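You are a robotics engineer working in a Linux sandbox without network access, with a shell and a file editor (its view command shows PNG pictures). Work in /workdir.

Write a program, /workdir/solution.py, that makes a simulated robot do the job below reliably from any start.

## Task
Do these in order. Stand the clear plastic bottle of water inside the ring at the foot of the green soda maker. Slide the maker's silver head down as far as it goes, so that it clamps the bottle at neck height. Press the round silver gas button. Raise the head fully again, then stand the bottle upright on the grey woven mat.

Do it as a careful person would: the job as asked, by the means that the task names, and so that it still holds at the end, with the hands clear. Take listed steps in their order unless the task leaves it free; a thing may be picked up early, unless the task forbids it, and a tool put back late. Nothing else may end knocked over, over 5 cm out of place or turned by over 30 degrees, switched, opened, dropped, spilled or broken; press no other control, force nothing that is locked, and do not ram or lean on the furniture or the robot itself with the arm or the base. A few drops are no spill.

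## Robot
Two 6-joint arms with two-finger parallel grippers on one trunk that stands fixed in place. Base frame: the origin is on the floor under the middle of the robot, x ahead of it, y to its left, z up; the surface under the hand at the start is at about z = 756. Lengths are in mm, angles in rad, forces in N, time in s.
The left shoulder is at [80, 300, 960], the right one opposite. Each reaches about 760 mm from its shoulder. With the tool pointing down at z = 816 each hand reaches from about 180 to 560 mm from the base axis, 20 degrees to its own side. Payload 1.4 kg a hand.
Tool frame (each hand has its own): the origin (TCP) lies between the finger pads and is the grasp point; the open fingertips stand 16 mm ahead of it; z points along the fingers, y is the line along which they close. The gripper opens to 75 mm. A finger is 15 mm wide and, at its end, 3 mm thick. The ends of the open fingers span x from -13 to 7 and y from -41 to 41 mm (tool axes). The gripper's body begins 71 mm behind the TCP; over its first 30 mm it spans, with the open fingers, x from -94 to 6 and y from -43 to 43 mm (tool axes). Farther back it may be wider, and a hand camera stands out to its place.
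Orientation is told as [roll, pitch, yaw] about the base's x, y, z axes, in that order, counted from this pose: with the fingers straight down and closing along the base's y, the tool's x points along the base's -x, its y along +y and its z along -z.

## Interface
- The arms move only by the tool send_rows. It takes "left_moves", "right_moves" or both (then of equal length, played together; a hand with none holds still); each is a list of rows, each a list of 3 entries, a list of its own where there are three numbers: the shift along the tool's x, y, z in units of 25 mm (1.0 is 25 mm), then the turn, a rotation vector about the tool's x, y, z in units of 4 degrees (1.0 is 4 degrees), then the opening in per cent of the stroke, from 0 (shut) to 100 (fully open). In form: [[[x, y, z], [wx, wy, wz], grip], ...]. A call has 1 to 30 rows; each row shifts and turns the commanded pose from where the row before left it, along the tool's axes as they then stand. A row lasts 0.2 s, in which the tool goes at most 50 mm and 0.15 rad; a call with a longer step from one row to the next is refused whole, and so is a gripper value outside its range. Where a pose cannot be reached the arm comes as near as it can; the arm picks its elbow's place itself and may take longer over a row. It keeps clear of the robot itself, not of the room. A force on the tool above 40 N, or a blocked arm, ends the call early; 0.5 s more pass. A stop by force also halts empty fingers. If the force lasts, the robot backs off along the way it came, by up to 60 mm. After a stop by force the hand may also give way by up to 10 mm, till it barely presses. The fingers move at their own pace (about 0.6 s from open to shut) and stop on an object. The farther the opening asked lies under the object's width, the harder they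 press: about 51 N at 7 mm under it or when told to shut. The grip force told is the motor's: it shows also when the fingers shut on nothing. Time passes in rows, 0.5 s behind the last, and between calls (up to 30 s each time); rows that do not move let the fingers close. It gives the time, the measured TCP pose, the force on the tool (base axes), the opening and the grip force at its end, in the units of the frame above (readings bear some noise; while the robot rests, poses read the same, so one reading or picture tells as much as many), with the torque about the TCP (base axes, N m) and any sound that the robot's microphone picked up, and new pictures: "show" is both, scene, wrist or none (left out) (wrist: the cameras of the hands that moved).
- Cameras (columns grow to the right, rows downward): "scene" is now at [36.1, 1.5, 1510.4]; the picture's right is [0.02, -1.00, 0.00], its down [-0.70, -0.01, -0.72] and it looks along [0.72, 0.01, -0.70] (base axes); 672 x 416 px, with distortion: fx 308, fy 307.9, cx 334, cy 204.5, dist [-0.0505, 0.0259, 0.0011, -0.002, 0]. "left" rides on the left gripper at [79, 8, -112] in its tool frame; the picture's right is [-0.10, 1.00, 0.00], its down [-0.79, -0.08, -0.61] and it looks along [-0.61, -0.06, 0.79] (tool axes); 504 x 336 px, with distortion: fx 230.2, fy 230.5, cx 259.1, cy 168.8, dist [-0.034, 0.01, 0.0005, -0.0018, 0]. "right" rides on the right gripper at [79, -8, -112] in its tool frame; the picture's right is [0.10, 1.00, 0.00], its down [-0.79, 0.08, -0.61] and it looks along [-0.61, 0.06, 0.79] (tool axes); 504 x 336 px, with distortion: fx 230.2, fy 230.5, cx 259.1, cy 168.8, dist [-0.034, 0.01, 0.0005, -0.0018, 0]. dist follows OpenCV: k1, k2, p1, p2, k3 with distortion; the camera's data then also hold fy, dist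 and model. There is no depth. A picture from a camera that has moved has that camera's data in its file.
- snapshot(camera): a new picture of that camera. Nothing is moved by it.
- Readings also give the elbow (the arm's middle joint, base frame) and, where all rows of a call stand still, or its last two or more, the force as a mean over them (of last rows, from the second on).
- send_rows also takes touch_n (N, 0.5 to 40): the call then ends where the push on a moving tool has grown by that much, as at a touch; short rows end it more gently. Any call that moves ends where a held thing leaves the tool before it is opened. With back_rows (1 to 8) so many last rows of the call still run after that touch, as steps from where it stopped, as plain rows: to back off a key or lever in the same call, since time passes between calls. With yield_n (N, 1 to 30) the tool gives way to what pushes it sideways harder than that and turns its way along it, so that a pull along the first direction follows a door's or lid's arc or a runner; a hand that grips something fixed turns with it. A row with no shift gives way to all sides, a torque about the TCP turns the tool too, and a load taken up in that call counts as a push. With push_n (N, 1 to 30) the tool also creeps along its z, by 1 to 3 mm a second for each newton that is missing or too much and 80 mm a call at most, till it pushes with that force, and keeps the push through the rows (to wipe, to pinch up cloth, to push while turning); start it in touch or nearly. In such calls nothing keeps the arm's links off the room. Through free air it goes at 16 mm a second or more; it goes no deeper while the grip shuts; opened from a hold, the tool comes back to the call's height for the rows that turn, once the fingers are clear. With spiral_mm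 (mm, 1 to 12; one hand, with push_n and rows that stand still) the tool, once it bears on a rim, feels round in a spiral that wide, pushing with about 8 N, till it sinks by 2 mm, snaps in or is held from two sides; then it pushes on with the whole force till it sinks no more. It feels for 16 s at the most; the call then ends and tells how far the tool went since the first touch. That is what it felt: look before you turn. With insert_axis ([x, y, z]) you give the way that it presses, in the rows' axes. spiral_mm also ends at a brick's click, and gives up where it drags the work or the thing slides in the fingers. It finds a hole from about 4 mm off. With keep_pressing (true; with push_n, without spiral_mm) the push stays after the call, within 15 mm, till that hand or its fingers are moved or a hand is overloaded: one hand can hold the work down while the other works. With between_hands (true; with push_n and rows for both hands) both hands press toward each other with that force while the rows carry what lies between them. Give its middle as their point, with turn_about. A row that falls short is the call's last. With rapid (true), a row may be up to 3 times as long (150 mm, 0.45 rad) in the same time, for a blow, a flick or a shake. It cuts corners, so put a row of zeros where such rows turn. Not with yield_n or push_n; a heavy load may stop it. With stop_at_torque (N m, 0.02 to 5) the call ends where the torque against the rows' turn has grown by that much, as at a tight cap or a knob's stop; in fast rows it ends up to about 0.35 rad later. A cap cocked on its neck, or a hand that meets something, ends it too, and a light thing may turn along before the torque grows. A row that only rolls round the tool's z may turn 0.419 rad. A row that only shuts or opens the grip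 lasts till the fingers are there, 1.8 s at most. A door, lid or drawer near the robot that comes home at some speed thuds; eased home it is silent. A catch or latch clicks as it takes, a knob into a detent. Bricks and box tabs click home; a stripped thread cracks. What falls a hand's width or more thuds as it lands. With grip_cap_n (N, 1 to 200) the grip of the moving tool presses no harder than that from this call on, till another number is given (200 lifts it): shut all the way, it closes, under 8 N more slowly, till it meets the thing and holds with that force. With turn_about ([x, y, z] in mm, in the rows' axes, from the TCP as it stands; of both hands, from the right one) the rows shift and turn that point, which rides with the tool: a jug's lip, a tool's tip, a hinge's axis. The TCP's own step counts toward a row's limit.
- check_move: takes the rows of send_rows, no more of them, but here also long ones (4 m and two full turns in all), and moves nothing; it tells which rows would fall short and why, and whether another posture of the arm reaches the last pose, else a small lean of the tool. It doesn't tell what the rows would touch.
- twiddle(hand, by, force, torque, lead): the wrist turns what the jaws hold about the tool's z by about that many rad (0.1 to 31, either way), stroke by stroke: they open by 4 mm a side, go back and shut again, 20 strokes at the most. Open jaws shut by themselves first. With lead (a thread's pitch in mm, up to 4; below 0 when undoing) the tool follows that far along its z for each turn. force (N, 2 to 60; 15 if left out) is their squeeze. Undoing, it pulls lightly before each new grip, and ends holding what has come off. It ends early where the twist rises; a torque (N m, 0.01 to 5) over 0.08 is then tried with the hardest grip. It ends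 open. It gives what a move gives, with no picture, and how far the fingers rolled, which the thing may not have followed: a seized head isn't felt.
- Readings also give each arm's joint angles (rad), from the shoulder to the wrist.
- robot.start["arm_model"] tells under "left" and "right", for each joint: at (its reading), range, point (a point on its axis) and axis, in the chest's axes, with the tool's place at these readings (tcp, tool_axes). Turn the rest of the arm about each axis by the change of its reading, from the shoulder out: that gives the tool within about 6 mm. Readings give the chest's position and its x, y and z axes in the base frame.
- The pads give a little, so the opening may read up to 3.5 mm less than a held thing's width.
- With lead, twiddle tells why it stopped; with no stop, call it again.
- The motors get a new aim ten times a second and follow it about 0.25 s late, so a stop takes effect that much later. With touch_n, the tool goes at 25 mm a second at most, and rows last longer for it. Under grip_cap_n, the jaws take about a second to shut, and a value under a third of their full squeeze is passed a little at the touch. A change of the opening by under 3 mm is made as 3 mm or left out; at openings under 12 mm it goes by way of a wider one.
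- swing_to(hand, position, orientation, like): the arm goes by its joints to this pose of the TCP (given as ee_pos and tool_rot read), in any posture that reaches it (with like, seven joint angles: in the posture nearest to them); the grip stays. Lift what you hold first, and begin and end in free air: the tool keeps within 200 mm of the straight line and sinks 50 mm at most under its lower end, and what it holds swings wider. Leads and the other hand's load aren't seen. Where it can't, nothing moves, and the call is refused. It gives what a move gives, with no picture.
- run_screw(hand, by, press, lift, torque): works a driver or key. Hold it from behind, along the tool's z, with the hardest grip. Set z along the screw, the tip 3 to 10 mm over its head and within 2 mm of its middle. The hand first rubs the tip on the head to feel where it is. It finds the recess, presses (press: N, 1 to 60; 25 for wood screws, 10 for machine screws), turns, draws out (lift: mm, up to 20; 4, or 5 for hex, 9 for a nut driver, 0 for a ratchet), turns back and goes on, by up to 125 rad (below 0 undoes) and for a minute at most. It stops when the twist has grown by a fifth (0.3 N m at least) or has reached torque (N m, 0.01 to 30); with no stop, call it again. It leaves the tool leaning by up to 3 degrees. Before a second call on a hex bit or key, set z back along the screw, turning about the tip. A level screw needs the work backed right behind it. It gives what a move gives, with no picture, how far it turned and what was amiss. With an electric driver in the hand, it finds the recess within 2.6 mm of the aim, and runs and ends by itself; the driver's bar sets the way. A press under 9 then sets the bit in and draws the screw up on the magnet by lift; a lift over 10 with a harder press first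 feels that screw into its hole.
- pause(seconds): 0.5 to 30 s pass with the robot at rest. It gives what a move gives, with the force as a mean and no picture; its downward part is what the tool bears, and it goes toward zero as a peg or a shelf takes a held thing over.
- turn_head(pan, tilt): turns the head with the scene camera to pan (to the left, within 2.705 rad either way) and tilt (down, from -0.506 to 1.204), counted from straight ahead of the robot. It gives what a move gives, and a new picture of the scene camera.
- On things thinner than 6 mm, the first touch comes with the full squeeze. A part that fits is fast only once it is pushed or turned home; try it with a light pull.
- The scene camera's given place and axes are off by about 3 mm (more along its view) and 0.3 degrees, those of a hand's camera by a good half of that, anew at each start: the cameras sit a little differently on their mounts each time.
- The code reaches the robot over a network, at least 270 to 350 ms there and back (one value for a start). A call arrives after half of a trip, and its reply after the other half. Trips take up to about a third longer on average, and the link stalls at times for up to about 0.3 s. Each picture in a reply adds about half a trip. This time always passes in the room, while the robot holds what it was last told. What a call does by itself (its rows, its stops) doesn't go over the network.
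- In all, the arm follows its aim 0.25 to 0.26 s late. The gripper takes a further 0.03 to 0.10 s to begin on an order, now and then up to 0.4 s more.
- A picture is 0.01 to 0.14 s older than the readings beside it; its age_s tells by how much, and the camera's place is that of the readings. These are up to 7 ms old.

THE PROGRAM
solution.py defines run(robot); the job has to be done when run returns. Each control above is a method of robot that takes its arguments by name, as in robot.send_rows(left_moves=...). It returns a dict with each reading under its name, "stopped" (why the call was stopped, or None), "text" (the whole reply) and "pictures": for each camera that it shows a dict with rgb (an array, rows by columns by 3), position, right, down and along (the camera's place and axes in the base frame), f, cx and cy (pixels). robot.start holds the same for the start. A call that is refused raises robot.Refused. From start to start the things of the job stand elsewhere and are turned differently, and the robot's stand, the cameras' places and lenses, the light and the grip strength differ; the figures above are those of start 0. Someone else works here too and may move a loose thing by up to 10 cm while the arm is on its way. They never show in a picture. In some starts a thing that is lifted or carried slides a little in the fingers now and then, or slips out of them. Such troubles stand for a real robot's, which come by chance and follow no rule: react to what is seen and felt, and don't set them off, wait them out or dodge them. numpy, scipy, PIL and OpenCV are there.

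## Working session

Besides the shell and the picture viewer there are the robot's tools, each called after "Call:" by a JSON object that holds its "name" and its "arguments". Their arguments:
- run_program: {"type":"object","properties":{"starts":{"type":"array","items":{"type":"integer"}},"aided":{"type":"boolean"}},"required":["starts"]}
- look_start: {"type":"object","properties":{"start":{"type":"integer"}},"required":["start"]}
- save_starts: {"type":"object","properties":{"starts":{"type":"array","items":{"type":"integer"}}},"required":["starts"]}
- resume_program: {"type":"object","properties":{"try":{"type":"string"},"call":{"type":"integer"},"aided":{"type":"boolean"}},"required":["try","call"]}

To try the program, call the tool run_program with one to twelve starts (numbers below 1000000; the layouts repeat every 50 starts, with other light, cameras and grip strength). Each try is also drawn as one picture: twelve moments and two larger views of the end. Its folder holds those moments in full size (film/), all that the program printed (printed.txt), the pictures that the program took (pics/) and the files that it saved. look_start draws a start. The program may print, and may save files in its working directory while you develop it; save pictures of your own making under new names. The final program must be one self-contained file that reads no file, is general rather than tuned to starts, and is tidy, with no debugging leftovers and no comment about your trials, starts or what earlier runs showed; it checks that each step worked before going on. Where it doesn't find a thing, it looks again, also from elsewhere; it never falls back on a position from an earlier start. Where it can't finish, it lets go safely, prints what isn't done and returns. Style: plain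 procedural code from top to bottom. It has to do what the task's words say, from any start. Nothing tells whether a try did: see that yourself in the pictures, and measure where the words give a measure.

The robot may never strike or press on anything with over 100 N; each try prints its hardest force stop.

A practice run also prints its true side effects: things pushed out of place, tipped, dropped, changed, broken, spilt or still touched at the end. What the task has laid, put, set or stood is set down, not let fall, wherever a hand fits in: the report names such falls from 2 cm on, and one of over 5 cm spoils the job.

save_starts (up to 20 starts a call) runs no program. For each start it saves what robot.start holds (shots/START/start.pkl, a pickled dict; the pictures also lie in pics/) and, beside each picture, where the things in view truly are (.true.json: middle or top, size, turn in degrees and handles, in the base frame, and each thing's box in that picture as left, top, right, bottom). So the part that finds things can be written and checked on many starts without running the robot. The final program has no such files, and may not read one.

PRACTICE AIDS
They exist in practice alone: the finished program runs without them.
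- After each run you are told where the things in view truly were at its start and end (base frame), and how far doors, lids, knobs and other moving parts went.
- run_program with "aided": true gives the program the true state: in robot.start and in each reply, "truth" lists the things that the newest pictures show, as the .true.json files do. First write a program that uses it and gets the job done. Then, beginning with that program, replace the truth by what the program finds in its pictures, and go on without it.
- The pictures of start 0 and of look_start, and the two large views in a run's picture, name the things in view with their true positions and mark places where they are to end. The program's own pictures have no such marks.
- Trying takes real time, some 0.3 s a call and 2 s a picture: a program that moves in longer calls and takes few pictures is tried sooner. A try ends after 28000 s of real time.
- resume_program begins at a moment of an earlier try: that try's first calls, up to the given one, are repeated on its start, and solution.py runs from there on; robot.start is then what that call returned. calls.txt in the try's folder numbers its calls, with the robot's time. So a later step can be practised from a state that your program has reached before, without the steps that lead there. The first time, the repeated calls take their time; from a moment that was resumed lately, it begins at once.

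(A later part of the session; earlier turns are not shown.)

```bash
cd /workdir; cat src/d_job.py; cat src/z_dbg.py; cat dev/rl.py
```

```text
# ---------------------------------------------------------------- keeping track of things and hands

def on_maker(maker, x, y, z):
    return maker["seat"] + turn_by(UP * maker["yaw"]) @ [x, y, z]


def from_foot(maker, point):
    """The level way from the core of the maker's foot to a point."""
    x, y, _ = (point - maker["seat"]) @ turn_by(UP * maker["yaw"])
    middle, length, width, radius = FOOT[:4]
    core = on_maker(maker, np.clip(x, middle - length + radius, middle + length - radius), np.clip(y, radius - width, width - radius), 0)
    return (point - core) * [1, 1, 0]


def standing_at(maker, point):
    """The point on the maker's foot or on the table under a point."""
    return np.r_[point[:2], SEAT if np.linalg.norm(from_foot(maker, point)) < FOOT[3] else TABLE]


def scene(robot):
    return robot.snapshot(camera="scene")["pictures"]["scene"]


def look_toward(robot, point):
    return robot.turn_head(pan=float(np.arctan2(point[1], point[0])), tilt=0.95)["pictures"]["scene"]


def look_round(robot, find):
    """Turn the head about till find returns something for its picture."""
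    for pan, tilt in ((0, 0.9), (0.6, 0.9), (-0.6, 0.9), (0.3, 0.7), (-0.3, 0.7), (0.3, 1.1), (-0.3, 1.1)):
        found = find(robot.turn_head(pan=pan, tilt=tilt)["pictures"]["scene"])
        if found is not None:
            return found
    return None


def track_maker(picture, world):
    """Bring the maker's place and its head's drop up to date."""
    drop = head_drop(picture, world["maker"]) - world["drop bias"]
    known = dict(world["maker"], drop=np.clip(drop, 0, HEAD_TRAVEL))
    maker, score = fit_maker(picture, edge_field(picture), known, 5)
    maker = maker if score > 0.3 else find_maker(picture, known["drop"])
    note("maker", None, maker=maker, score=score, drop=drop)  #DBG
    if maker is None:
        raise RuntimeError("the soda maker is not in sight")
    world["maker"] = maker
    return maker


def track_bottle(picture, world):
    """Bring the standing bottle's place up to date."""
    field, maker = edge_field(picture), world["maker"]
    foot, _, score = fit_bottle(picture, field, standing_at(maker, world["bottle"]), 10)
    foot = foot if score > 0.36 else find_bottle(picture)
    note("bottle", None, foot=foot, score=score)  #DBG
    if foot is None:
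        raise RuntimeError("the bottle is not in sight")
    if standing_at(maker, foot)[2] != foot[2]:
        foot = fit_bottle(picture, field, standing_at(maker, foot), 12)[0]
    world["bottle"] = foot
    return foot


def hand_view(arm, picture):
    """The hand's picture with its camera put where it is held to truly be."""
    position = read_pose(arm)[0]
    axes = {name: arm["turn"] @ picture[name] for name in ("right", "down", "along")}
    return dict(picture, **axes, position=position + arm["shift"] + arm["turn"] @ (picture["position"] - position))


def sight(arm, maker, foot=None):
    """Correct the hand's true place from how its camera sees the maker and the standing bottle.
    The first sighting searches widely. The bottle has the last word on the shift."""
    picture = play(arm, [arm["sent"]], "wrist")["pictures"][arm["hand"]]
    before = dict(shift=arm["shift"], turn=arm["turn"])
    passes = [(2.0, 18, 0.07, 60000)] * (not arm["sighted"]) + [(1.0, 7, 0.03, 15000), (0.8, 2.5, 0.01, 3000)]
    for blur, reach, angle, samples in passes + [(0.8, 3, 0, 2000)] * (foot is not None):
        view = hand_view(arm, picture)
        outlines = [maker_outline(view["position"], maker, step=5)] if angle else []
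        outlines += [bottle_outline(view["position"], foot, step=2)] if foot is not None else []
        shift, rotation, score = fit_outline(view, edge_field(picture, blur, 9), np.vstack(outlines),
                                             corrected(arm, read_pose(arm))[0], [reach] * 3 + [angle] * 3, samples)
        arm.update(shift=arm["shift"] - shift @ rotation, turn=rotation.T @ arm["turn"])
    note("sight", arm, score=score, maker=maker, foot=foot)  #DBG
    if score < (0.24 if foot is None else 0.17):
        arm.update(before)
        return False
    arm["sighted"] = True
    return True


def home_in(arm, position, rotation, within, maker, foot=None):
    """Go to a pose and check by the hand's camera till the hand is truly there."""
    for _ in range(4):
        move(arm, position, rotation, step=20)
        settle(arm)
        if sight(arm, maker, foot) and np.linalg.norm(corrected(arm, read_pose(arm))[0] - position) < within:
            return
    raise RuntimeError("the hand's camera can't confirm where the hand is")


def crowding(maker, point, azimuth):
    """Zero where a level hand at the point is well clear of the maker's head and column."""
    x, y, _ = ((point - np.outer(np.arange(0, 300, 30), heading(azimuth)) - maker["seat"]) @ turn_by(UP * maker["yaw"])).T
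    return max(0, 125 - np.hypot(x - np.clip(x, 0, COLUMN[0]), y).min()) / 10


def best_approach(arm, maker, point, dip, back, load=0.0, roll=0.0, leeway=25, lower=0, beside=False):
    """The cost, azimuth and dip of the easiest way to a point from a stand-off behind it.
    The hand best comes in slantwise from its own side of the maker."""
    options = []
    for off in np.arange(-leeway, leeway + 1, 5):
        azimuth = maker["yaw"] + arm["side"] * (45 + off) * DEG
        for extra in sorted(range(-lower, 21, 2), key=abs):
            rotation = aim(azimuth, dip + extra * DEG, roll * arm["side"])
            reach = strain(arm, point, rotation, load) + strain(arm, point - back * heading(azimuth), rotation)
            cost = abs(off) / 25 + abs(extra) / 5 + reach + (crowding(maker, point, azimuth) if beside else 0)
            options.append((cost, azimuth, dip + extra * DEG))
            if reach < 0.01:
                break
    return min(options)


def best_arm(arms, maker, point, dip, back, **needs):
    """The arm for a point, with its azimuth and dip. One that is already at work is preferred."""
    plans = [(best_approach(arm, maker, point, dip, back, **needs), arm) for arm in arms]
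    (cost, azimuth, dip), arm = min(plans, key=lambda plan: plan[0][0] + 2 * plan[1]["parked"])
    note("plan", arm, cost=cost, azimuth=azimuth / DEG, dip=dip / DEG)  #DBG
    if cost > 14:
        raise RuntimeError("out of both arms' reach")
    return arm, azimuth, dip


def face_maker(arms, arm, maker):
    """Bring the hand before the maker's head and sight it there."""
    point = on_maker(maker, 0, 0, HEAD[5] + 15)
    _, azimuth, dip = best_approach(arm, maker, point, 10 * DEG, 130)
    position, rotation = point - 130 * heading(azimuth), aim(azimuth, dip)
    travel(arms, arm, position, rotation)
    home_in(arm, position, rotation, 8, maker)


# ---------------------------------------------------------------- handling the bottle

def holds_bottle(arm):
    return arm["hold"] is not None and 36 < arm["reply"][arm["hand"] + "_width"] < 50


def held_bottle(arm):
    """The held bottle's foot and axis, from the hand's place and how it sits in the fingers."""
    position, rotation = corrected(arm, read_pose(arm))
    return position + rotation @ arm["hold"]["foot"], rotation @ aim(0, arm["hold"]["dip"])[2]


def holding_pose(arm, foot, azimuth, lean=0.0):
    """The hand's pose that puts the held bottle's foot at a point, its neck leaning back toward the hand."""
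    rotation = aim(azimuth, arm["hold"]["dip"] - lean)
    return foot - rotation @ arm["hold"]["foot"], rotation


def take_bottle(robot, arms, arm, world, azimuth, dip):
    """Close the fingers on the neck of the standing bottle."""
    maker, foot = world["maker"], world["bottle"]
    in_maker = foot[2] == SEAT
    rotation = aim(azimuth, dip)
    neck = foot + UP * NECK - GRIP_AHEAD * heading(azimuth)
    stand_off = neck - (110 if in_maker else 70) * heading(azimuth)
    travel(arms, arm, stand_off, rotation)
    set_grip(arm, 100)
    for position, within in ((stand_off, 10), (neck - 22 * heading(azimuth), 6)):
        if np.linalg.norm(track_bottle(scene(robot), world) - foot) > 10:
            raise RuntimeError("the bottle has been moved")
        home_in(arm, position, rotation, within, maker, foot)
    move(arm, neck, rotation, step=8)
    settle(arm)
    arm["hold"] = dict(foot=(foot - neck) @ rotation, dip=dip)
    set_grip(arm, 0)
    note("taken", arm, shot=True)  #DBG
    if not holds_bottle(arm):
        raise RuntimeError("the fingers missed the bottle's neck")


def check_hold(arm):
    """See by the hand's camera that the bottle still sits in the fingers, and note how."""
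    picture = play(arm, [arm["sent"]], "wrist")["pictures"][arm["hand"]]
    view, (foot, axis) = hand_view(arm, picture), held_bottle(arm)
    outline = bottle_outline(view["position"], foot, axis, step=3)
    shift, rotation, score = fit_outline(view, edge_field(picture, 0.8, 9), outline, foot + NECK * axis, [2, 2, 5, 0.03, 0.03, 0])
    note("hold", arm, slid=shift, turned=turn_between(np.eye(3), rotation) / DEG, score=score)  #DBG
    if not holds_bottle(arm):
        raise RuntimeError("the bottle has left the fingers")


def carry(arm, maker, goal, azimuth):
    """Carry the bottle low over the table to a point, round the maker's foot."""
    position, rotation = wanted_pose(arm)
    start = position + rotation @ arm["hold"]["foot"]
    start_azimuth = np.arctan2(rotation[1, 2], rotation[0, 2])
    count = int(max(np.linalg.norm(goal - start) / 14, abs(azimuth - start_azimuth) / 0.06)) + 2
    poses = []
    for share in np.linspace(0, 1, count + 1)[1:]:
        foot = start + (goal - start) * share
        away = from_foot(maker, foot)
        foot = foot + away * max(0, FOOT_BERTH / np.linalg.norm(away) - 1)
        poses.append(holding_pose(arm, foot, start_azimuth + (azimuth - start_azimuth) * share))
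    follow(arm, poses, trim=np.zeros(6))
    settle(arm, 3)
    check_hold(arm)


def before_ring(maker, azimuth, distance, z):
    return np.r_[(maker["seat"] - distance * heading(azimuth))[:2], z]


def lift_out(arm, maker, azimuth):
    """Take the held bottle off the maker's foot and down to the table's level beside it."""
    for distance in (0, 45, 90, 140):
        move(arm, *holding_pose(arm, before_ring(maker, azimuth, distance, SEAT + OVER_RING), azimuth, LEAN), BOTTLE_WEIGHT, 8)
        settle(arm, 3)
    move(arm, *holding_pose(arm, before_ring(maker, azimuth, 140, TABLE + OVER_TABLE), azimuth), step=8)


def touch_down(arm, spot, azimuth, lean=0.0):
    """Lower the held bottle onto a spot and hand its weight over."""
    pose = holding_pose(arm, spot - UP * 7, azimuth, lean)
    move(arm, *pose, step=5)
    move(arm, *pose, load=0.0)


def let_go(arm, distance):
    set_grip(arm, 100)
    arm["hold"] = None
    back_off(arm, distance)


def ring_error(robot, arm, world, z=None):
    """How far the held bottle's foot is from the ring's middle. What is seen is taken into the hold."""
    picture, (foot, axis) = scene(robot), held_bottle(arm)
    field = edge_field(picture)
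    maker, score = fit_maker(picture, field, world["maker"], 3)
    seen, seen_axis, bottle_score = fit_bottle(picture, field, np.r_[foot[:2], z or foot[2]], 8, 0.03, axis, 195)
    note("ring", arm, maker=maker, score=score, seen=seen, axis=seen_axis, held=(foot, axis), bscore=bottle_score)  #DBG
    if score < 0.25 or bottle_score < 0.25:
        raise RuntimeError("the bottle or the ring is not where it should be")
    world["maker"] = maker
    arm["hold"]["foot"] = arm["hold"]["foot"] + (seen - foot) * [1, 1, 0] @ corrected(arm, read_pose(arm))[1]
    return np.linalg.norm((seen - maker["seat"])[:2])


def recover(arm, world):
    """After trouble: set down the bottle if it is still held, and draw the hand back and up."""
    if arm["parked"] or "maker" not in world:
        return
    maker, rotation = world["maker"], wanted_pose(arm)[1]
    azimuth = np.arctan2(rotation[1, 2], rotation[0, 2])
    if arm["hold"] is not None:
        world["bottle"] = held_bottle(arm)[0]
        if holds_bottle(arm):
            if np.linalg.norm(from_foot(maker, world["bottle"])) < FOOT_BERTH - 15:
                lift_out(arm, maker, azimuth)
            world["bottle"] = standing_at(maker, held_bottle(arm)[0])
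            touch_down(arm, world["bottle"], azimuth)
        let_go(arm, 20)
    back_off(arm, 90)
    position = wanted_pose(arm)[0]
    move(arm, np.r_[position[:2], max(position[2], SAFE_HEIGHT)])
    park(arm)


# ---------------------------------------------------------------- the job's steps

def survey(robot, arms, world):
    for arm in arms:
        park(arm)
    maker = look_round(robot, lambda picture: find_maker(picture, 0))
    foot = look_round(robot, find_bottle)
    if maker is None or foot is None:
        raise RuntimeError("the soda maker or the bottle is nowhere in sight")
    picture = look_toward(robot, (maker["seat"] + foot) / 2)
    world.update({"maker": maker, "bottle": foot, "drop bias": head_drop(picture, maker)})


def bottle_into_ring(robot, arms, world):
    picture = scene(robot)
    maker, foot = track_maker(picture, world), track_bottle(picture, world)
    needs = dict(load=BOTTLE_WEIGHT, leeway=45, beside=True)
    arm = best_arm(arms, maker, foot + UP * NECK, 0, 70, **needs)[0]
    face_maker(arms, arm, maker)
    foot = track_bottle(scene(robot), world)
    needs = dict(load=BOTTLE_WEIGHT) if foot[2] == SEAT else needs
    _, azimuth, dip = best_approach(arm, maker, foot + UP * NECK, 0, 70, **needs)
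    take_bottle(robot, arms, arm, world, azimuth, dip)

    if foot[2] != SEAT:
        move(arm, *holding_pose(arm, foot + UP * OVER_TABLE, azimuth), BOTTLE_WEIGHT, 5)
        settle(arm, 4)
        maker = track_maker(scene(robot), world)
        azimuth = best_approach(arm, maker, maker["seat"] + UP * NECK, dip - LEAN, 140, BOTTLE_WEIGHT)[1]
        carry(arm, maker, before_ring(maker, azimuth, 140, TABLE + OVER_TABLE), azimuth)
        for distance in (140, 95, 50):
            move(arm, *holding_pose(arm, before_ring(world["maker"], azimuth, distance, SEAT + OVER_RING), azimuth, LEAN), step=10)
            settle(arm, 3)
            ring_error(robot, arm, world)
    for _ in range(4):
        for _ in range(4):
            move(arm, *holding_pose(arm, world["maker"]["seat"] + UP * (OVER_RING - 3), azimuth, LEAN), BOTTLE_WEIGHT, 8)
            settle(arm)
            if ring_error(robot, arm, world) < 2.5:
                break
        touch_down(arm, world["maker"]["seat"], azimuth, LEAN)
        if ring_error(robot, arm, world, SEAT) < 5.5:
            break
    let_go(arm, 110)

    picture = scene(robot)
    maker = track_maker(picture, world)
    foot, axis, score = fit_bottle(picture, edge_field(picture), maker["seat"], 6, 0.04)
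    note("seated", arm, foot=foot, axis=axis, score=score, maker=maker)  #DBG
    world["bottle"] = foot
    if score < 0.25 or np.linalg.norm(foot - maker["seat"]) > 8 or axis[2] < np.cos(2.6 * DEG):
        raise RuntimeError("the bottle doesn't stand within the ring")


def lower_head(robot, arms, world):
    maker = track_maker(scene(robot), world)
    top = on_maker(maker, 10, 0, HEAD[5] - maker["drop"] + TIP_BELOW_TCP)
    arm, azimuth, dip = best_arm(arms, maker, top, 12 * DEG, 60)
    face_maker(arms, arm, maker)
    set_grip(arm, 0)
    above = np.r_[top[:2], SEAT + HEAD[5] + 40]
    travel(arms, arm, above, aim(azimuth, dip))
    settle(arm, 3)
    move(arm, top, step=10)
    push(arm, -1, HEAD_TRAVEL - maker["drop"] - 15)
    move(arm, above)
    back_off(arm, 110)
    if track_maker(scene(robot), world)["drop"] < HEAD_TRAVEL - 6:
        raise RuntimeError("the head is not all the way down")


def press_button(robot, arms, world):
    maker = track_maker(scene(robot), world)
    button = on_maker(maker, BUTTON[0], 0, BUTTON[5] + TIP_BELOW_TCP)
    arm, azimuth, dip = best_arm(arms, maker, button + UP * 15 - 15 * heading(maker["yaw"]), 12 * DEG, 90, leeway=45, lower=10)
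    rotation = aim(azimuth, dip)
    button = button - 18 * heading(azimuth)
    stand_off = button + UP * 15 - 90 * heading(azimuth)
    travel(arms, arm, stand_off, rotation)
    set_grip(arm, 0)
    home_in(arm, stand_off, rotation, 6, maker)
    move(arm, button + UP * 20, step=15)
    settle(arm)
    move(arm, button, step=6)
    clicked = push(arm, -1, 25)
    move(arm, button + UP * 25)
    back_off(arm, 200 if np.cos(azimuth - maker["yaw"]) < 0.9 else 120)
    if not clicked:
        raise RuntimeError("the gas button didn't click")


def raise_head(robot, arms, world):
    """The open jaws, one above the other, fork the head's side next to the bottle's neck."""
    maker = track_maker(scene(robot), world)
    middle = on_maker(maker, 0, 0, (HEAD[4] + HEAD[5]) / 2 - maker["drop"])
    arm, azimuth, dip = best_arm(arms, maker, middle + on_maker(maker, 30, 0, 0) - maker["seat"], -3 * DEG, 110, roll=np.pi / 2)
    rotation = aim(azimuth, dip, arm["side"] * np.pi / 2)
    fork = middle + 42 * heading(azimuth - arm["side"] * np.pi / 2) + 4 * heading(azimuth)
    travel(arms, arm, fork - 110 * heading(azimuth), rotation)
    set_grip(arm, 100)
    home_in(arm, fork - 110 * heading(azimuth), rotation, 10, maker)
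    home_in(arm, fork - 65 * heading(azimuth), rotation, 6, maker)
    move(arm, fork, step=10)
    settle(arm, 3)
    move(arm, fork + UP * 15, step=6)
    push(arm, 1, maker["drop"] - 12)
    back_off(arm, 120)
    if track_maker(scene(robot), world)["drop"] > 5:
        raise RuntimeError("the head is not all the way up")


def spot_on_mat(arm, maker, mat, dip):
    """The cost, place and azimuth of the best spot for this arm: well inside the mat, and clear of the trunk."""
    options = [(np.inf, None, None)]
    for spot, depth in zip(mat[0][::29], mat[1][::29]):
        neck = spot + UP * (NECK + OVER_TABLE)
        radial = np.arctan2(*(spot - arm["shoulder"])[1::-1])
        for azimuth in radial + arm["side"] * np.array([0, 15, 30]) * DEG if spot[0] > 245 else ():
            cost = (max(0, 135 - depth) / 12 + np.linalg.norm(spot - maker["seat"]) / 200 + crowding(maker, neck, azimuth)
                    + strain(arm, neck, aim(azimuth, dip), BOTTLE_WEIGHT))
            options.append((cost, spot, azimuth))
    return min(options, key=lambda option: option[0])


def bottle_onto_mat(robot, arms, world):
    picture = scene(robot)
    maker, foot = track_maker(picture, world), track_bottle(picture, world)
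    needs = dict(load=BOTTLE_WEIGHT) if foot[2] == SEAT else dict(load=BOTTLE_WEIGHT, leeway=45, beside=True)
    arm, azimuth, dip = best_arm(arms, maker, foot + UP * NECK, -4 * DEG, 110, **needs)
    take_bottle(robot, arms, arm, world, azimuth, dip)
    if foot[2] == SEAT:
        lift_out(arm, maker, azimuth)
    else:
        move(arm, *holding_pose(arm, foot + UP * OVER_TABLE, azimuth), BOTTLE_WEIGHT, 5)
    settle(arm, 3)
    check_hold(arm)

    mat = find_mat(look_toward(robot, on_maker(maker, 0, 150 * arm["side"], 0))) or look_round(robot, find_mat)
    if mat is None:
        raise RuntimeError("the mat is nowhere in sight")
    cost, spot, azimuth = spot_on_mat(arm, maker, mat, dip)
    note("spot", arm, cost=cost, spot=spot, azimuth=azimuth)  #DBG
    if cost > 14:
        raise RuntimeError("the mat is out of reach")
    carry(arm, maker, spot + UP * OVER_TABLE, azimuth)
    touch_down(arm, spot, azimuth)
    let_go(arm, 70)
    world["bottle"] = spot
    upright = sight(arm, maker, spot)
    move(arm, np.r_[wanted_pose(arm)[0][:2], SAFE_HEIGHT])
    park(arm)

    picture = look_toward(robot, spot)
    around = spot + 62 * np.array([[heading(np.arctan2(spot[1], spot[0]) + a) for a in np.linspace(1.6, 4.7, 20)]])
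    note("mat", arm, upright=upright, woven=values_at(picture, woven(picture), around).mean(), fit=fit_bottle(picture, edge_field(picture), spot, 12))  #DBG
    if not upright or values_at(picture, woven(picture), around).mean() < 0.6:
        raise RuntimeError("the bottle doesn't stand on the mat")


def run(robot):
    arms = [new_arm(robot, "right", 1), new_arm(robot, "left", -1)]
    world = {}
    steps = [(survey, "find the soda maker and the bottle"),
             (bottle_into_ring, "stand the bottle in the ring"),
             (lower_head, "slide the head down"),
             (press_button, "press the gas button"),
             (raise_head, "raise the head"),
             (bottle_onto_mat, "stand the bottle on the mat")]
    for number, (step, name) in enumerate(steps):
        for _ in range(4):
            try:
                note("step", None, name=name)  #DBG
                step(robot, arms, world)
                break
            except (RuntimeError, robot.Refused) as trouble:
                print(f"Trouble, trying to {name}: {trouble}")
                note("trouble", None, text=str(trouble))  #DBG
                for arm in arms:
                    try:
                        recover(arm, world)
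                    except (RuntimeError, robot.Refused) as trouble:
                        print(f"Trouble, drawing the {arm['hand']} hand back: {trouble}")
        else:
            print("Not done:", "; ".join(name for _, name in steps[number:]))
            return
    print("Done: the water is fizzed and the bottle stands on the mat.")


import pickle, copy, time, traceback
LOG = []
CALL = [0]
ROBOT = []


def note(tag, arm, shot=False, **more):
    if shot:
        ROBOT[0].snapshot(camera="scene")
    state = arm and {k: copy.deepcopy(v) for k, v in arm.items() if k not in ("robot", "reply")}
    LOG.append(("note", CALL[0], tag, state, copy.deepcopy(more)))


class Spy:
    def __init__(self, robot):
        self.r, self.start, self.Refused = robot, robot.start, robot.Refused
        self.keep("start", {}, robot.start)

    def keep(self, name, args, reply):
        slim = dict(reply, pictures={k: {a: b for a, b in v.items() if a != "rgb"} for k, v in (reply.get("pictures") or {}).items()})
        LOG.append(("call", CALL[0], name, args, slim))

    def __getattr__(self, name):
        def call(**args):
            CALL[0] += 1
            reply = getattr(self.r, name)(**args)
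            self.keep(name, args, reply)
            return reply
        return call


real_run = run


def run(robot):
    ROBOT.append(Spy(robot))
    try:
        real_run(ROBOT[0])
    finally:
        pickle.dump(LOG, open("log.pkl", "wb"))
import pickle,sys,glob,json,cv2,numpy as np
import sol
from sol import DEG,UP
np.set_printoptions(precision=1,suppress=True,linewidth=220)
def folder(run,s=None): return sorted(glob.glob(f'/workdir/runs/{int(run):03d}_start{"*" if s is None else s}'),key=lambda f:int(f.split('start')[1]))
def load(f): return pickle.load(open(f+'/log.pkl','rb'))
def pictures(f,L,cam):
    """call number -> picture with rgb"""
    fs=sorted(glob.glob(f'{f}/pics/*_{cam}.png')); cs=[e for e in L if e[0]=='call' and cam in e[4]['pictures']]
    return {e[1]:(e[4]['pictures'][cam],p) for e,p in zip(cs,fs)}
def pic(P,k):
    k=max(i for i in P if i<=k); c,p=P[k]; return dict(c,rgb=cv2.imread(p)[...,::-1].copy())
def walk(L):
    T={}; r={}
    for e in L:
        if e[0]=='call':
            if 'left_ee_pos' in e[4] or 'right_ee_pos' in e[4]: r={**r,**e[4]}
            if e[4]['pictures']:
                for t in e[4].get('truth') or []: T[t['name']]=t
        yield e,r,T
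def fmt(v):
    if isinstance(v,dict) and 'seat' in v: return f"{v['seat'][:2]}/{v['yaw']/DEG:.1f}/{v['drop']:.0f}"
    if isinstance(v,tuple): return '('+' '.join(fmt(x) for x in v)+')'
    if isinstance(v,np.ndarray): return str(v) if abs(np.linalg.norm(v)-1)>1e-3 else 'ax'+str(v[:2]/DEG)
    if isinstance(v,(float,np.floating)): return f'{v:.2f}'
    return str(v)[:90]
def show(f,tags=None,lo=0,hi=9999):
    for e,r,T in walk(load(f)):
        if e[0]!='note' or not lo<=e[1]<=hi or (tags and e[2] not in tags) or (not tags and e[2]=='play'): continue
        _,k,tag,a,more=e; o=[k,f"{r['time_s']:.0f}s",tag]
        if a:
            a=dict(a,reply=r); p,R=sol.read_pose(a); wp,wR=sol.pose_at(a,a['want']); h=a['hand']
            o+=[h[0].upper(),(p+a['shift']).round()]
            if tag=='play': o+=['dp',p-wp,'dR',sol.turn_between(wR,R)/DEG,f"ld{a['load']:.1f}",'F',r[h+'_ft_force'],'w',r[h+'_width'],(r['stopped'] or '')[:40]]
            if tag=='sight': o+=['sh',a['shift'].round(),'tn',sol.turn_between(np.eye(3),a['turn'])/DEG]
        o+=[f'{n}={fmt(v)}' for n,v in more.items() if not(tag=='sight' and n in('maker','foot'))]
        b=T.get('soda bottle'); s=T.get('soda maker bottle seat')
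        if tag in('ring','seated','taken','hold','bottle','mat') and b and s: o+=['|TRUE b-s',np.array(b['centre'])[:2]-s['top'][:2],'tilt',b['tilt'],'z',b['foot_top_z'][0]]
        if tag=='maker' and s: o+=['|TRUE',s['top'],s['yaw']+90,T.get('soda maker head',{}).get('now')]
        print(*o)
if __name__=='__main__':
    a=sys.argv; show(folder(a[1],a[2])[0],a[3].split(',') if len(a)>3 and a[3]!='-' else None,*map(int,a[4:]))
```

```bash
cd /workdir; ls runs | tail -8; ls runs/013_start0 | head; ls runs/013_start0/pics | wc -l; ls -la --time-style=full-iso runs/013_start0/pics | awk '{print $7,$9}' | grep png | head -100 | cut -c1-8,19- | tr '\n' ' '; head -30 runs/013_start0/calls.txt
```

```text
012_start3
012_start32
012_start36
012_start42
012_start45
012_start8
012_start9
013_start0
calls.txt
film
film.png
log.pkl
pics
printed.txt
solution.py
176
00:00:00 000_left.png 00:00:00 000_right.png 00:00:00 000_scene.png 00:00:00 009_scene.png 00:00:00 010_scene.png 00:00:00 011_scene.png 00:00:00 012_scene.png 00:00:00 017_left.png 00:00:00 022_left.png 00:00:00 023_scene.png 00:00:00 028_scene.png 00:00:00 031_left.png 00:00:00 038_left.png 00:00:00 039_scene.png 00:00:00 045_left.png 00:00:00 050_scene.png 00:00:00 063_scene.png 00:00:00 068_left.png 00:00:00 073_left.png 00:00:00 074_scene.png 00:00:00 079_scene.png 00:00:00 084_left.png 00:00:00 087_left.png 00:00:00 088_scene.png 00:00:00 092_left.png 00:00:00 099_scene.png 00:00:00 111_scene.png 00:00:00 115_right.png 00:00:00 117_scene.png 00:00:00 121_scene.png 00:00:00 125_right.png 00:00:00 126_scene.png 00:00:00 129_right.png 00:00:00 135_scene.png 00:00:00 138_scene.png 00:00:00 141_right.png 00:00:00 143_scene.png 00:00:00 146_scene.png 00:00:00 149_scene.png 00:00:00 153_scene.png 00:00:00 156_scene.png 00:00:00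 159_scene.png 00:00:00 164_scene.png 00:00:00 168_scene.png 00:00:00 173_scene.png 00:00:00 178_scene.png 00:00:00 181_scene.png 00:00:00 183_scene.png 00:00:00 187_scene.png 00:00:00 189_scene.png 00:00:00 192_scene.png 00:00:00 195_scene.png 00:00:00 200_scene.png 00:00:00 205_scene.png 00:00:00 208_scene.png 00:00:00 211_scene.png 00:00:00 212_scene.png 00:00:00 219_right.png 00:00:00 225_right.png 00:00:00 230_right.png 00:00:00 235_right.png 00:00:00 253_scene.png 00:00:00 254_scene.png 00:00:00 262_right.png 00:00:00 267_right.png 00:00:00 273_right.png 00:00:00 278_right.png 00:00:00 283_scene.png 00:00:00 288_right.png 00:00:00 298_scene.png 00:00:00 304_right.png 00:00:00 308_right.png 00:00:00 312_right.png 00:00:00 328_scene.png 00:00:00 329_scene.png 00:00:00 333_scene.png 00:00:00 336_right.png 00:00:00 338_right.png 00:00:00 340_right.png 00:00:00 342_right.png 00:00:00 347_scene.png 00:00:00 350_scene.png 00:00:00 353_left.png 00:00:00 354_scene.png 00:00:00 357_left.png 00:00:00 363_scene.png 00:00:00 386_scene.png 00:00:00 387_scene.png 1 1.8 s send_rows
2 4.0 s send_rows
3 5.6 s swing_to
4 7.5 s send_rows
5 9.8 s send_rows
6 11.5 s swing_to
7 13.0 s turn_head
8 15.5 s turn_head
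9 17.8 s turn_head
10 18.7 s snapshot
11 23.9 s send_rows
12 25.2 s send_rows
13 26.5 s send_rows
14 27.6 s send_rows
15 30.4 s send_rows
16 31.7 s send_rows
17 33.0 s send_rows
18 34.0 s send_rows
19 35.1 s snapshot
20 36.7 s send_rows
21 39.6 s send_rows
22 41.1 s send_rows
23 41.5 s snapshot
24 45.0 s send_rows
25 46.3 s send_rows
26 47.4 s send_rows
27 49.5 s send_rows
28 50.9 s send_rows
29 52.1 s send_rows
30 53.4 s send_rows
```

```bash
cd /workdir/dev; python rl.py 13 0 - 0 400 | cut -c1-260
```

```text
0 0s step name=find the soda maker and the bottle
9 18s step name=stand the bottle in the ring
10 18s maker maker=[518.8 -70.9]/0.8/0 score=0.54 drop=0.05 |TRUE [512.0, -70.0, 777.0] 0.0 0.8
10 18s bottle foot=[ 476.8 -291.7  756.5] score=0.50 |TRUE b-s [ -44. -219.] tilt 0 z 757.0
10 18s plan L [ 330.  578. 1301.] cost=0.00 azimuth=-44.19 dip=0.00
14 28s sight L [ 433.   20. 1119.] sh [ 8.  1. -2.] tn [ 2.5 -1.7 -2.2] score=0.51
18 34s sight L [ 422.   19. 1120.] sh [ 5.  0. -2.] tn [ 2.8 -1.2 -0.9] score=0.50
19 34s bottle foot=[ 477.1 -291.8  756.5] score=0.50 |TRUE b-s [ -44. -219.] tilt 0 z 757.0
23 41s bottle foot=[ 478.4 -292.5  756.5] score=0.34 |TRUE b-s [ -44. -219.] tilt 0 z 757.0
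26 47s sight L [ 428. -237.  959.] sh [  8.   5. -12.] tn [ 4.3 -1.9 -0.6] score=0.31
31 54s sight L [ 431. -244.  967.] sh [ 15.   1. -11.] tn [ 3.8 -2.9 -0.4] score=0.31
32 54s bottle foot=[ 477.4 -291.4  756.5] score=0.38 |TRUE b-s [ -44. -219.] tilt 0 z 757.0
37 63s sight L [ 459. -278.  971.] sh [ 14.  -1. -10.] tn [ 4.2 -2.3  0.1] score=0.27
41 69s taken L [ 475. -290.  968.] |TRUE b-s [ -44. -219.] tilt 0 z 757.0
42 72s trouble text=stopped in row 7 (left hand): the arm was blocked; the commanded pose is now the measured 
50 88s step name=stand the bottle in the ring
51 88s maker maker=[518.8 -70.9]/0.8/0 score=0.54 drop=-0.09 |TRUE [512.0, -70.0, 777.0] 0.0 0.8
51 88s bottle foot=[ 476.2 -290.5  756.5] score=0.51 |TRUE b-s [ -45. -217.] tilt 0 z 757.0
51 88s plan L [ 343.  575. 1292.] cost=0.00 azimuth=-44.22 dip=0.00
55 97s sight L [ 421.   16. 1128.] sh [11. -4. -4.] tn [ 0.9 -2.1 -0.8] score=0.47
59 103s sight L [ 425.   20. 1121.] sh [ 9. -4. -4.] tn [ 1.7 -2.  -0.9] score=0.45
60 103s bottle foot=[ 476.3 -290.5  756.5] score=0.52 |TRUE b-s [ -45. -217.] tilt 0 z 757.0
64 110s bottle foot=[ 476.6 -290.6  756.5] score=0.35 |TRUE b-s [ -45. -217.] tilt 0 z 757.0
68 118s sight L [ 425. -232.  960.] sh [ 11.   4. -11.] tn [ 4.  -1.6 -0.2] score=0.32
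71 122s sight L [ 430. -241.  968.] sh [ 15.   2. -10.] tn [ 3.8 -3.  -0.2] score=0.29
72 122s bottle foot=[ 476.8 -290.   756.5] score=0.38 |TRUE b-s [ -45. -217.] tilt 0 z 757.0
76 129s sight L [ 457. -276.  967.] sh [ 14.  -0. -11.] tn [ 3.8 -3.  -0.4] score=0.26
82 137s taken L [ 475. -288.  968.] |TRUE b-s [ -45. -217.] tilt 0 z 757.0
83 140s trouble text=stopped in row 7 (left hand): the arm was blocked; the commanded pose is now the measured 
91 156s step name=stand the bottle in the ring
92 156s maker maker=[518.8 -71.1]/0.9/0 score=0.54 drop=0.08 |TRUE [512.0, -70.0, 777.0] 0.0 0.8
92 156s bottle foot=[ 474.8 -288.9  756.5] score=0.51 |TRUE b-s [ -47. -216.] tilt 0 z 757.0
92 156s plan R [ 328. -576. 1302.] cost=0.00 azimuth=45.88 dip=0.00
96 165s sight R [ 434. -164. 1118.] sh [ 6.  1. -3.] tn [-0.2  1.9 -0.3] score=0.46
97 165s bottle foot=[ 475.  -288.9  756.5] score=0.51 |TRUE b-s [ -47. -216.] tilt 0 z 757.0
101 172s bottle foot=[ 474.6 -288.9  756.5] score=0.52 |TRUE b-s [ -47. -216.] tilt 0 z 757.0
105 179s sight R [ 425. -340.  966.] sh [12. -3. -4.] tn [1.4 1.1 0.9] score=0.29
106 179s bottle foot=[ 474.8 -288.8  756.5] score=0.51 |TRUE b-s [ -47. -216.] tilt 0 z 757.0
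109 185s sight R [ 454. -306.  964.] sh [11. -3. -7.] tn [1.  0.8 0.7] score=0.22
114 192s taken R [ 473. -291.  967.] |TRUE b-s [ -46. -217.] tilt 0 z 757.0
117 196s maker maker=[518.9 -70.9]/0.8/0 score=0.53 drop=-0.03 |TRUE [512.0, -70.0, 777.0] 0.0 0.8
120 203s hold R [ 418. -174.  984.] slid=[-0.5 -3.7  0. ] turned=[ 0.9 -0.7  0. ] score=0.31 |TRUE b-s [-102. -102.] tilt 0 z 770.0
122 205s ring R [ 410. -182. 1002.] maker=[518.7 -70.9]/0.8/0 score=0.53 seen=[ 416.5 -173.   791.8] axis=ax[-3.2 -1.1] held=([ 419.  -171.9  791.8] ax[-1.9 -2.2]) bscore=0.47 |TRUE b-s [-107. -105.] tilt 3 z 787.0
125 209s ring R [ 443. -150. 1006.] maker=[518.8 -71. ]/0.9/0 score=0.48 seen=[ 452.7 -141.2  795.3] axis=ax[-3.5 -2.1] held=([ 452.4 -139.5  795.3] ax[-2.6 -2.5]) bscore=0.52 |TRUE b-s [-72. -74.] tilt 3 z 789.0
128 214s ring R [ 474. -116. 1004.] maker=[518.8 -71.2]/0.9/0 score=0.46 seen=[ 482.3 -108.7  793.9] axis=ax[-3.9 -1.7] held=([ 482.  -108.1  793.9] ax[-2.3 -2.4]) bscore=0.52 |TRUE b-s [-41. -41.] tilt 3 z 788.0
132 220s ring R [ 510.  -79. 1001.] maker=[518.9 -71. ]/0.7/0 score=0.49 seen=[514.9 -71.8 790.4] axis=ax[-3.8 -0.8] held=([518.6 -71.7 790.4] ax[-2.2 -2.3]) bscore=0.52 |TRUE b-s [-7. -4.] tilt 2 z 782.0
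135 223s ring R [ 514.  -78. 1001.] maker=[518.9 -71. ]/0.7/0 score=0.49 seen=[520.7 -69.6 790.7] axis=ax[-4.4 -0.9] held=([518.9 -70.5 790.7] ax[-2.4 -2.4]) bscore=0.55 |TRUE b-s [-3. -2.] tilt 3 z 783.0
138 228s ring R [512. -78. 992.] maker=[518.8 -70.9]/0.7/0 score=0.49 seen=[535.5 -66.8 776.5] axis=ax[-5.8 -2.1] held=([528.1 -65.5 782.4] ax[-4.8 -3.5]) bscore=0.53 |TRUE b-s [ 2. -1.] tilt 5 z 776.0
143 235s ring R [ 503.  -79. 1000.] maker=[518.7 -70.9]/0.6/0 score=0.50 seen=[503.9 -74.3 789. ] axis=ax[-2.7  0.2] held=([515.6 -71.6 789. ] ax[-1.9 -2.3]) bscore=0.51 |TRUE b-s [-14.  -5.] tilt 2 z 782.0
147 240s ring R [ 516.  -76. 1001.] maker=[518.9 -71. ]/0.7/0 score=0.49 seen=[522.  -68.4 790.4] axis=ax[-4.5 -0.8] held=([517.8 -71.2 790.4] ax[-2.2 -2.4]) bscore=0.55 |TRUE b-s [-1.  0.] tilt 2 z 784.0
152 246s ring R [ 511.  -79. 1001.] maker=[518.9 -71. ]/0.7/0 score=0.49 seen=[516.5 -72.3 790.4] axis=ax[-4.  -0.4] held=([517.9 -71.6 790.4] ax[-2.3 -2.4]) bscore=0.54 |TRUE b-s [-6. -4.] tilt 2 z 783.0
157 252s ring R [ 513.  -78. 1006.] maker=[518.9 -71. ]/0.8/0 score=0.49 seen=[521.  -70.7 794.9] axis=ax[-4.6 -0.7] held=([520.7 -71.  794.9] ax[-2.9 -2.6]) bscore=0.55 |TRUE b-s [-3. -3.] tilt 3 z 787.0
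160 258s ring R [513. -77. 992.] maker=[518.9 -71.1]/0.8/0 score=0.49 seen=[534.5 -68.2 776.5] axis=ax[-5.3 -1.6] held=([525.8 -66.4 781.3] ax[-4.2 -3.3]) bscore=0.54 |TRUE b-s [ 2. -1.] tilt 5 z 776.0
162 261s ring R [ 505.  -77. 1002.] maker=[518.9 -70.9]/0.7/0 score=0.49 seen=[511.7 -71.3 790.8] axis=ax[-5.7 -0.5] held=([522.4 -70.4 790.8] ax[-3.1 -2.8]) bscore=0.48 |TRUE b-s [-9. -3.] tilt 3 z 777.0
166 266s ring R [ 514.  -76. 1002.] maker=[518.9 -71. ]/0.7/0 score=0.50 seen=[517.2 -67.9 791.1] axis=ax[-4.5 -0.9] held=([518.2 -71.  791.1] ax[-2.3 -2.5]) bscore=0.51 |TRUE b-s [-2.  0.] tilt 2 z 778.0
168 268s ring R [ 516.  -78. 1002.] maker=[518.9 -71. ]/0.7/0 score=0.49 seen=[518.3 -70.9 791. ] axis=ax[-4.8 -0.5] held=([518.5 -70.3 791. ] ax[-2.3 -2.6]) bscore=0.53 |TRUE b-s [-1. -3.] tilt 2 z 778.0
171 274s ring R [516. -75. 998.] maker=[518.9 -71. ]/0.7/0 score=0.49 seen=[532.1 -69.6 776.5] axis=ax[-4.6 -0.5] held=([528.3 -61.6 787.6] ax[-4.9 -4.2]) bscore=0.52 |TRUE b-s [ 3. -1.] tilt 3 z 776.0
174 278s ring R [ 512.  -71. 1002.] maker=[518.8 -71.1]/0.8/0 score=0.49 seen=[499.8 -73.6 791.1] axis=ax[-1.1  1.9] held=([518.7 -71.8 791.1] ax[-2.5 -2.5]) bscore=0.48 |TRUE b-s [-7. -1.] tilt 1 z 778.0
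179 284s ring R [ 529.  -65. 1005.] maker=[522.2 -65.8]/-0.5/0 score=0.41 seen=[526.3 -62.5 794.1] axis=ax[-5.4  1.3] held=([518.8 -67.2 794.1] ax[-3.  -2.7]) bscore=0.52 |TRUE b-s [9. 3.] tilt 1 z 782.0
184 291s ring R [ 525.  -64. 1001.] maker=[520.4 -63.7]/-1.9/0 score=0.49 seen=[520.7 -62.5 790.5] axis=ax[-4.1  1.3] held=([521.4 -62.4 790.5] ax[-2.7 -2.6]) bscore=0.50 |TRUE b-s [5. 3.] tilt 1 z 778.0
187 296s ring R [523. -61. 997.] maker=[518.2 -64.4]/-1.6/0 score=0.48 seen=[529.6 -63.6 776.5] axis=ax[-8.2  1.2] held=([524.7 -52.5 786.1] ax[-4.3 -4.6]) bscore=0.45 |TRUE b-s [5. 2.] tilt 1 z 777.0
190 302s maker maker=[518.  -63.8]/-1.8/0 score=0.51 drop=-0.33 |TRUE [512.0, -64.0, 780.0] -2.0 0.6
190 302s seated R [ 449. -142.  969.] foot=[525.  -65.3 776.5] axis=ax[-0.3  0. ] score=0.48 maker=[518.  -63.8]/-1.8/0 |TRUE b-s [ 3. -1.] tilt 0 z 777.0
190 302s step name=slide the head down
191 302s maker maker=[518.2 -64.2]/-1.6/0 score=0.51 drop=-0.35 |TRUE [512.0, -64.0, 780.0] -2.0 0.6
191 302s plan R [ 449. -142.  969.] cost=0.00 azimuth=43.39 dip=12.00
198 314s sight R [ 418. -150. 1104.] sh [ 7. -1. -8.] tn [0.3 0.6 0.5] score=0.38
203 321s sight R [ 420. -145. 1109.] sh [ 4.  5. -4.] tn [-0.3  1.6 -0.8] score=0.39
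208 328s sight R [ 426. -152. 1110.] sh [ 6.  6. -3.] tn [-0.1  1.6 -0.7] score=0.42
213 335s sight R [ 425. -153. 1113.] sh [ 7.  4. -4.] tn [-0.2  1.5 -0.6] score=0.42
221 349s push R [ 531.  -60. 1118.] force=7 gone=-2.28 clicked=False
222 352s push R [ 531.  -61. 1118.] force=10 gone=-2.48 clicked=False
223 356s push R [ 533.  -60. 1118.] force=13 gone=-2.28 clicked=False
224 360s push R [ 526.  -61. 1074.] force=16 gone=41.82 clicked=False
225 365s push R [ 533.  -57. 1062.] force=16 gone=53.82 clicked=True
229 371s maker maker=[518.1 -64.3]/-1.7/56 score=0.52 drop=56.40 |TRUE [512.0, -64.0, 780.0] -2.0 58.0
229 371s step name=press the gas button
230 371s maker maker=[518.  -64.4]/-1.6/56 score=0.52 drop=56.17 |TRUE [512.0, -64.0, 780.0] -2.0 58.0
230 371s plan R [ 445. -144. 1140.] cost=0.00 azimuth=43.39 dip=12.00
238 384s sight R [ 556. -145. 1165.] sh [ 6.  0. -4.] tn [-0.3  2.4 -1.5] score=0.48
243 391s sight R [ 555. -140. 1167.] sh [ 4.  1. -5.] tn [-0.1  2.1 -2.3] score=0.50
248 397s sight R [ 554. -137. 1166.] sh [-0.  6. -4.] tn [-0.   3.  -4.3] score=0.46
253 404s sight R [ 558. -142. 1164.] sh [-1.  5. -4.] tn [-0.3  2.6 -5.1] score=0.47
253 404s trouble text=the hand's camera can't confirm where the hand is
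257 412s step name=press the gas button
258 412s maker maker=[518.2 -64.3]/-1.6/56 score=0.52 drop=56.46 |TRUE [512.0, -64.0, 780.0] -2.0 58.0
258 412s plan R [ 328. -569. 1298.] cost=0.00 azimuth=43.39 dip=12.00
263 422s sight R [ 562. -146. 1180.] sh [ 3.  1. -3.] tn [-0.7  3.3 -3. ] score=0.49
268 432s push R [ 627.  -79. 1164.] force=7 gone=-1.00 clicked=True
271 439s step name=raise the head
272 439s maker maker=[518.2 -64.3]/-1.6/56 score=0.52 drop=56.45 |TRUE [512.0, -64.0, 780.0] -2.0 58.0
272 439s plan R [ 487. -220. 1189.] cost=0.00 azimuth=43.39 dip=-3.00
278 452s sight R [ 480. -168. 1031.] sh [13.  0. -0.] tn [ 0.   1.4 -0.9] score=0.44
282 458s sight R [ 470. -168. 1028.] sh [13.  0. -1.] tn [-0.   1.5 -0.8] score=0.45
286 464s sight R [ 505. -138. 1027.] sh [15. -1. -1.] tn [-0.2  1.5 -0.2] score=0.45
290 473s push R [ 553.  -92. 1048.] force=7 gone=4.90 clicked=False
291 476s push R [ 553.  -91. 1048.] force=10 gone=4.80 clicked=False
292 480s push R [ 553.  -91. 1048.] force=13 gone=5.00 clicked=False
293 484s push R [ 553.  -91. 1048.] force=16 gone=4.90 clicked=False
294 488s push R [ 554.  -91. 1048.] force=19 gone=5.70 clicked=False
295 493s push R [ 553.  -91. 1049.] force=22 gone=5.80 clicked=False
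296 499s push R [ 552.  -92. 1073.] force=25 gone=30.40 clicked=False
297 504s push R [ 552.  -92. 1095.] force=25 gone=52.10 clicked=True
300 508s maker maker=[517.5 -64.2]/-1.7/0 score=0.52 drop=-0.90 |TRUE [512.0, -64.0, 780.0] -2.0 0.0
300 508s step name=stand the bottle on the mat
301 508s maker maker=[517.5 -64.2]/-1.7/0 score=0.52 drop=-0.92 |TRUE [512.0, -64.0, 780.0] -2.0 0.0
301 508s bottle foot=[524.1 -65.2 776.5] score=0.48 |TRUE b-s [ 2. -1.] tilt 0 z 777.0
301 508s plan R [ 466. -174. 1077.] cost=0.00 azimuth=43.26 dip=-4.00
305 518s bottle foot=[524.1 -65.2 776.5] score=0.48 |TRUE b-s [ 2. -1.] tilt 0 z 777.0
308 523s sight R [ 438. -145.  978.] sh [ 11.  -3. -10.] tn [-1.1  0.5  0.3] score=0.15
310 527s sight R [ 439. -144.  979.] sh [12. -2. -9.] tn [-1.2  0.7  0.3] score=0.15
312 530s sight R [ 440. -144.  980.] sh [12. -2. -8.] tn [-1.2  0.8  0.4] score=0.16
314 533s sight R [ 440. -143.  980.] sh [13. -1. -8.] tn [-1.3  0.7  0.4] score=0.16
314 533s trouble text=the hand's camera can't confirm where the hand is
318 542s step name=stand the bottle on the mat
319 542s maker maker=[517.4 -64.2]/-1.7/0 score=0.52 drop=-0.85 |TRUE [512.0, -64.0, 780.0] -2.0 0.0
319 542s bottle foot=[524.1 -65.2 776.5] score=0.49 |TRUE b-s [ 2. -1.] tilt 0 z 777.0
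319 542s plan L [ 342.  575. 1292.] cost=0.00 azimuth=-46.72 dip=-4.00
322 549s bottle foot=[524.1 -65.2 776.5] score=0.49 |TRUE b-s [ 2. -1.] tilt 0 z 777.0
325 555s sight L [445.  24. 991.] sh [11.  8. -7.] tn [ 2.9 -3.  -2.7] score=0.38
326 555s bottle foot=[524.1 -65.2 776.5] score=0.49 |TRUE b-s [ 2. -1.] tilt 0 z 777.0
329 561s sight L [507. -48. 986.] sh [12.  7. -8.] tn [ 3.  -3.5 -1.7] score=0.32
335 569s taken L [523. -62. 986.] |TRUE b-s [ 2. -1.] tilt 0 z 777.0
336 573s trouble text=stopped in row 7 (left hand): the arm was blocked; the commanded pose is now the measured 
356 609s step name=stand the bottle on the mat
357 609s maker maker=[517.3 -64.1]/-1.7/0 score=0.50 drop=-0.85 |TRUE [511.0, -64.0, 777.0] -2.0 0.1
357 609s bottle foot=None score=0.22 |TRUE b-s [-102.   88.] tilt 2 z 757.0
357 609s trouble text=the bottle is not in sight
357 609s step name=stand the bottle on the mat
358 609s maker maker=[517.4 -64.2]/-1.7/0 score=0.50 drop=-0.75 |TRUE [511.0, -64.0, 777.0] -2.0 0.1
358 609s bottle foot=None score=0.22 |TRUE b-s [-102.   88.] tilt 2 z 757.0
358 609s trouble text=the bottle is not in sight
```

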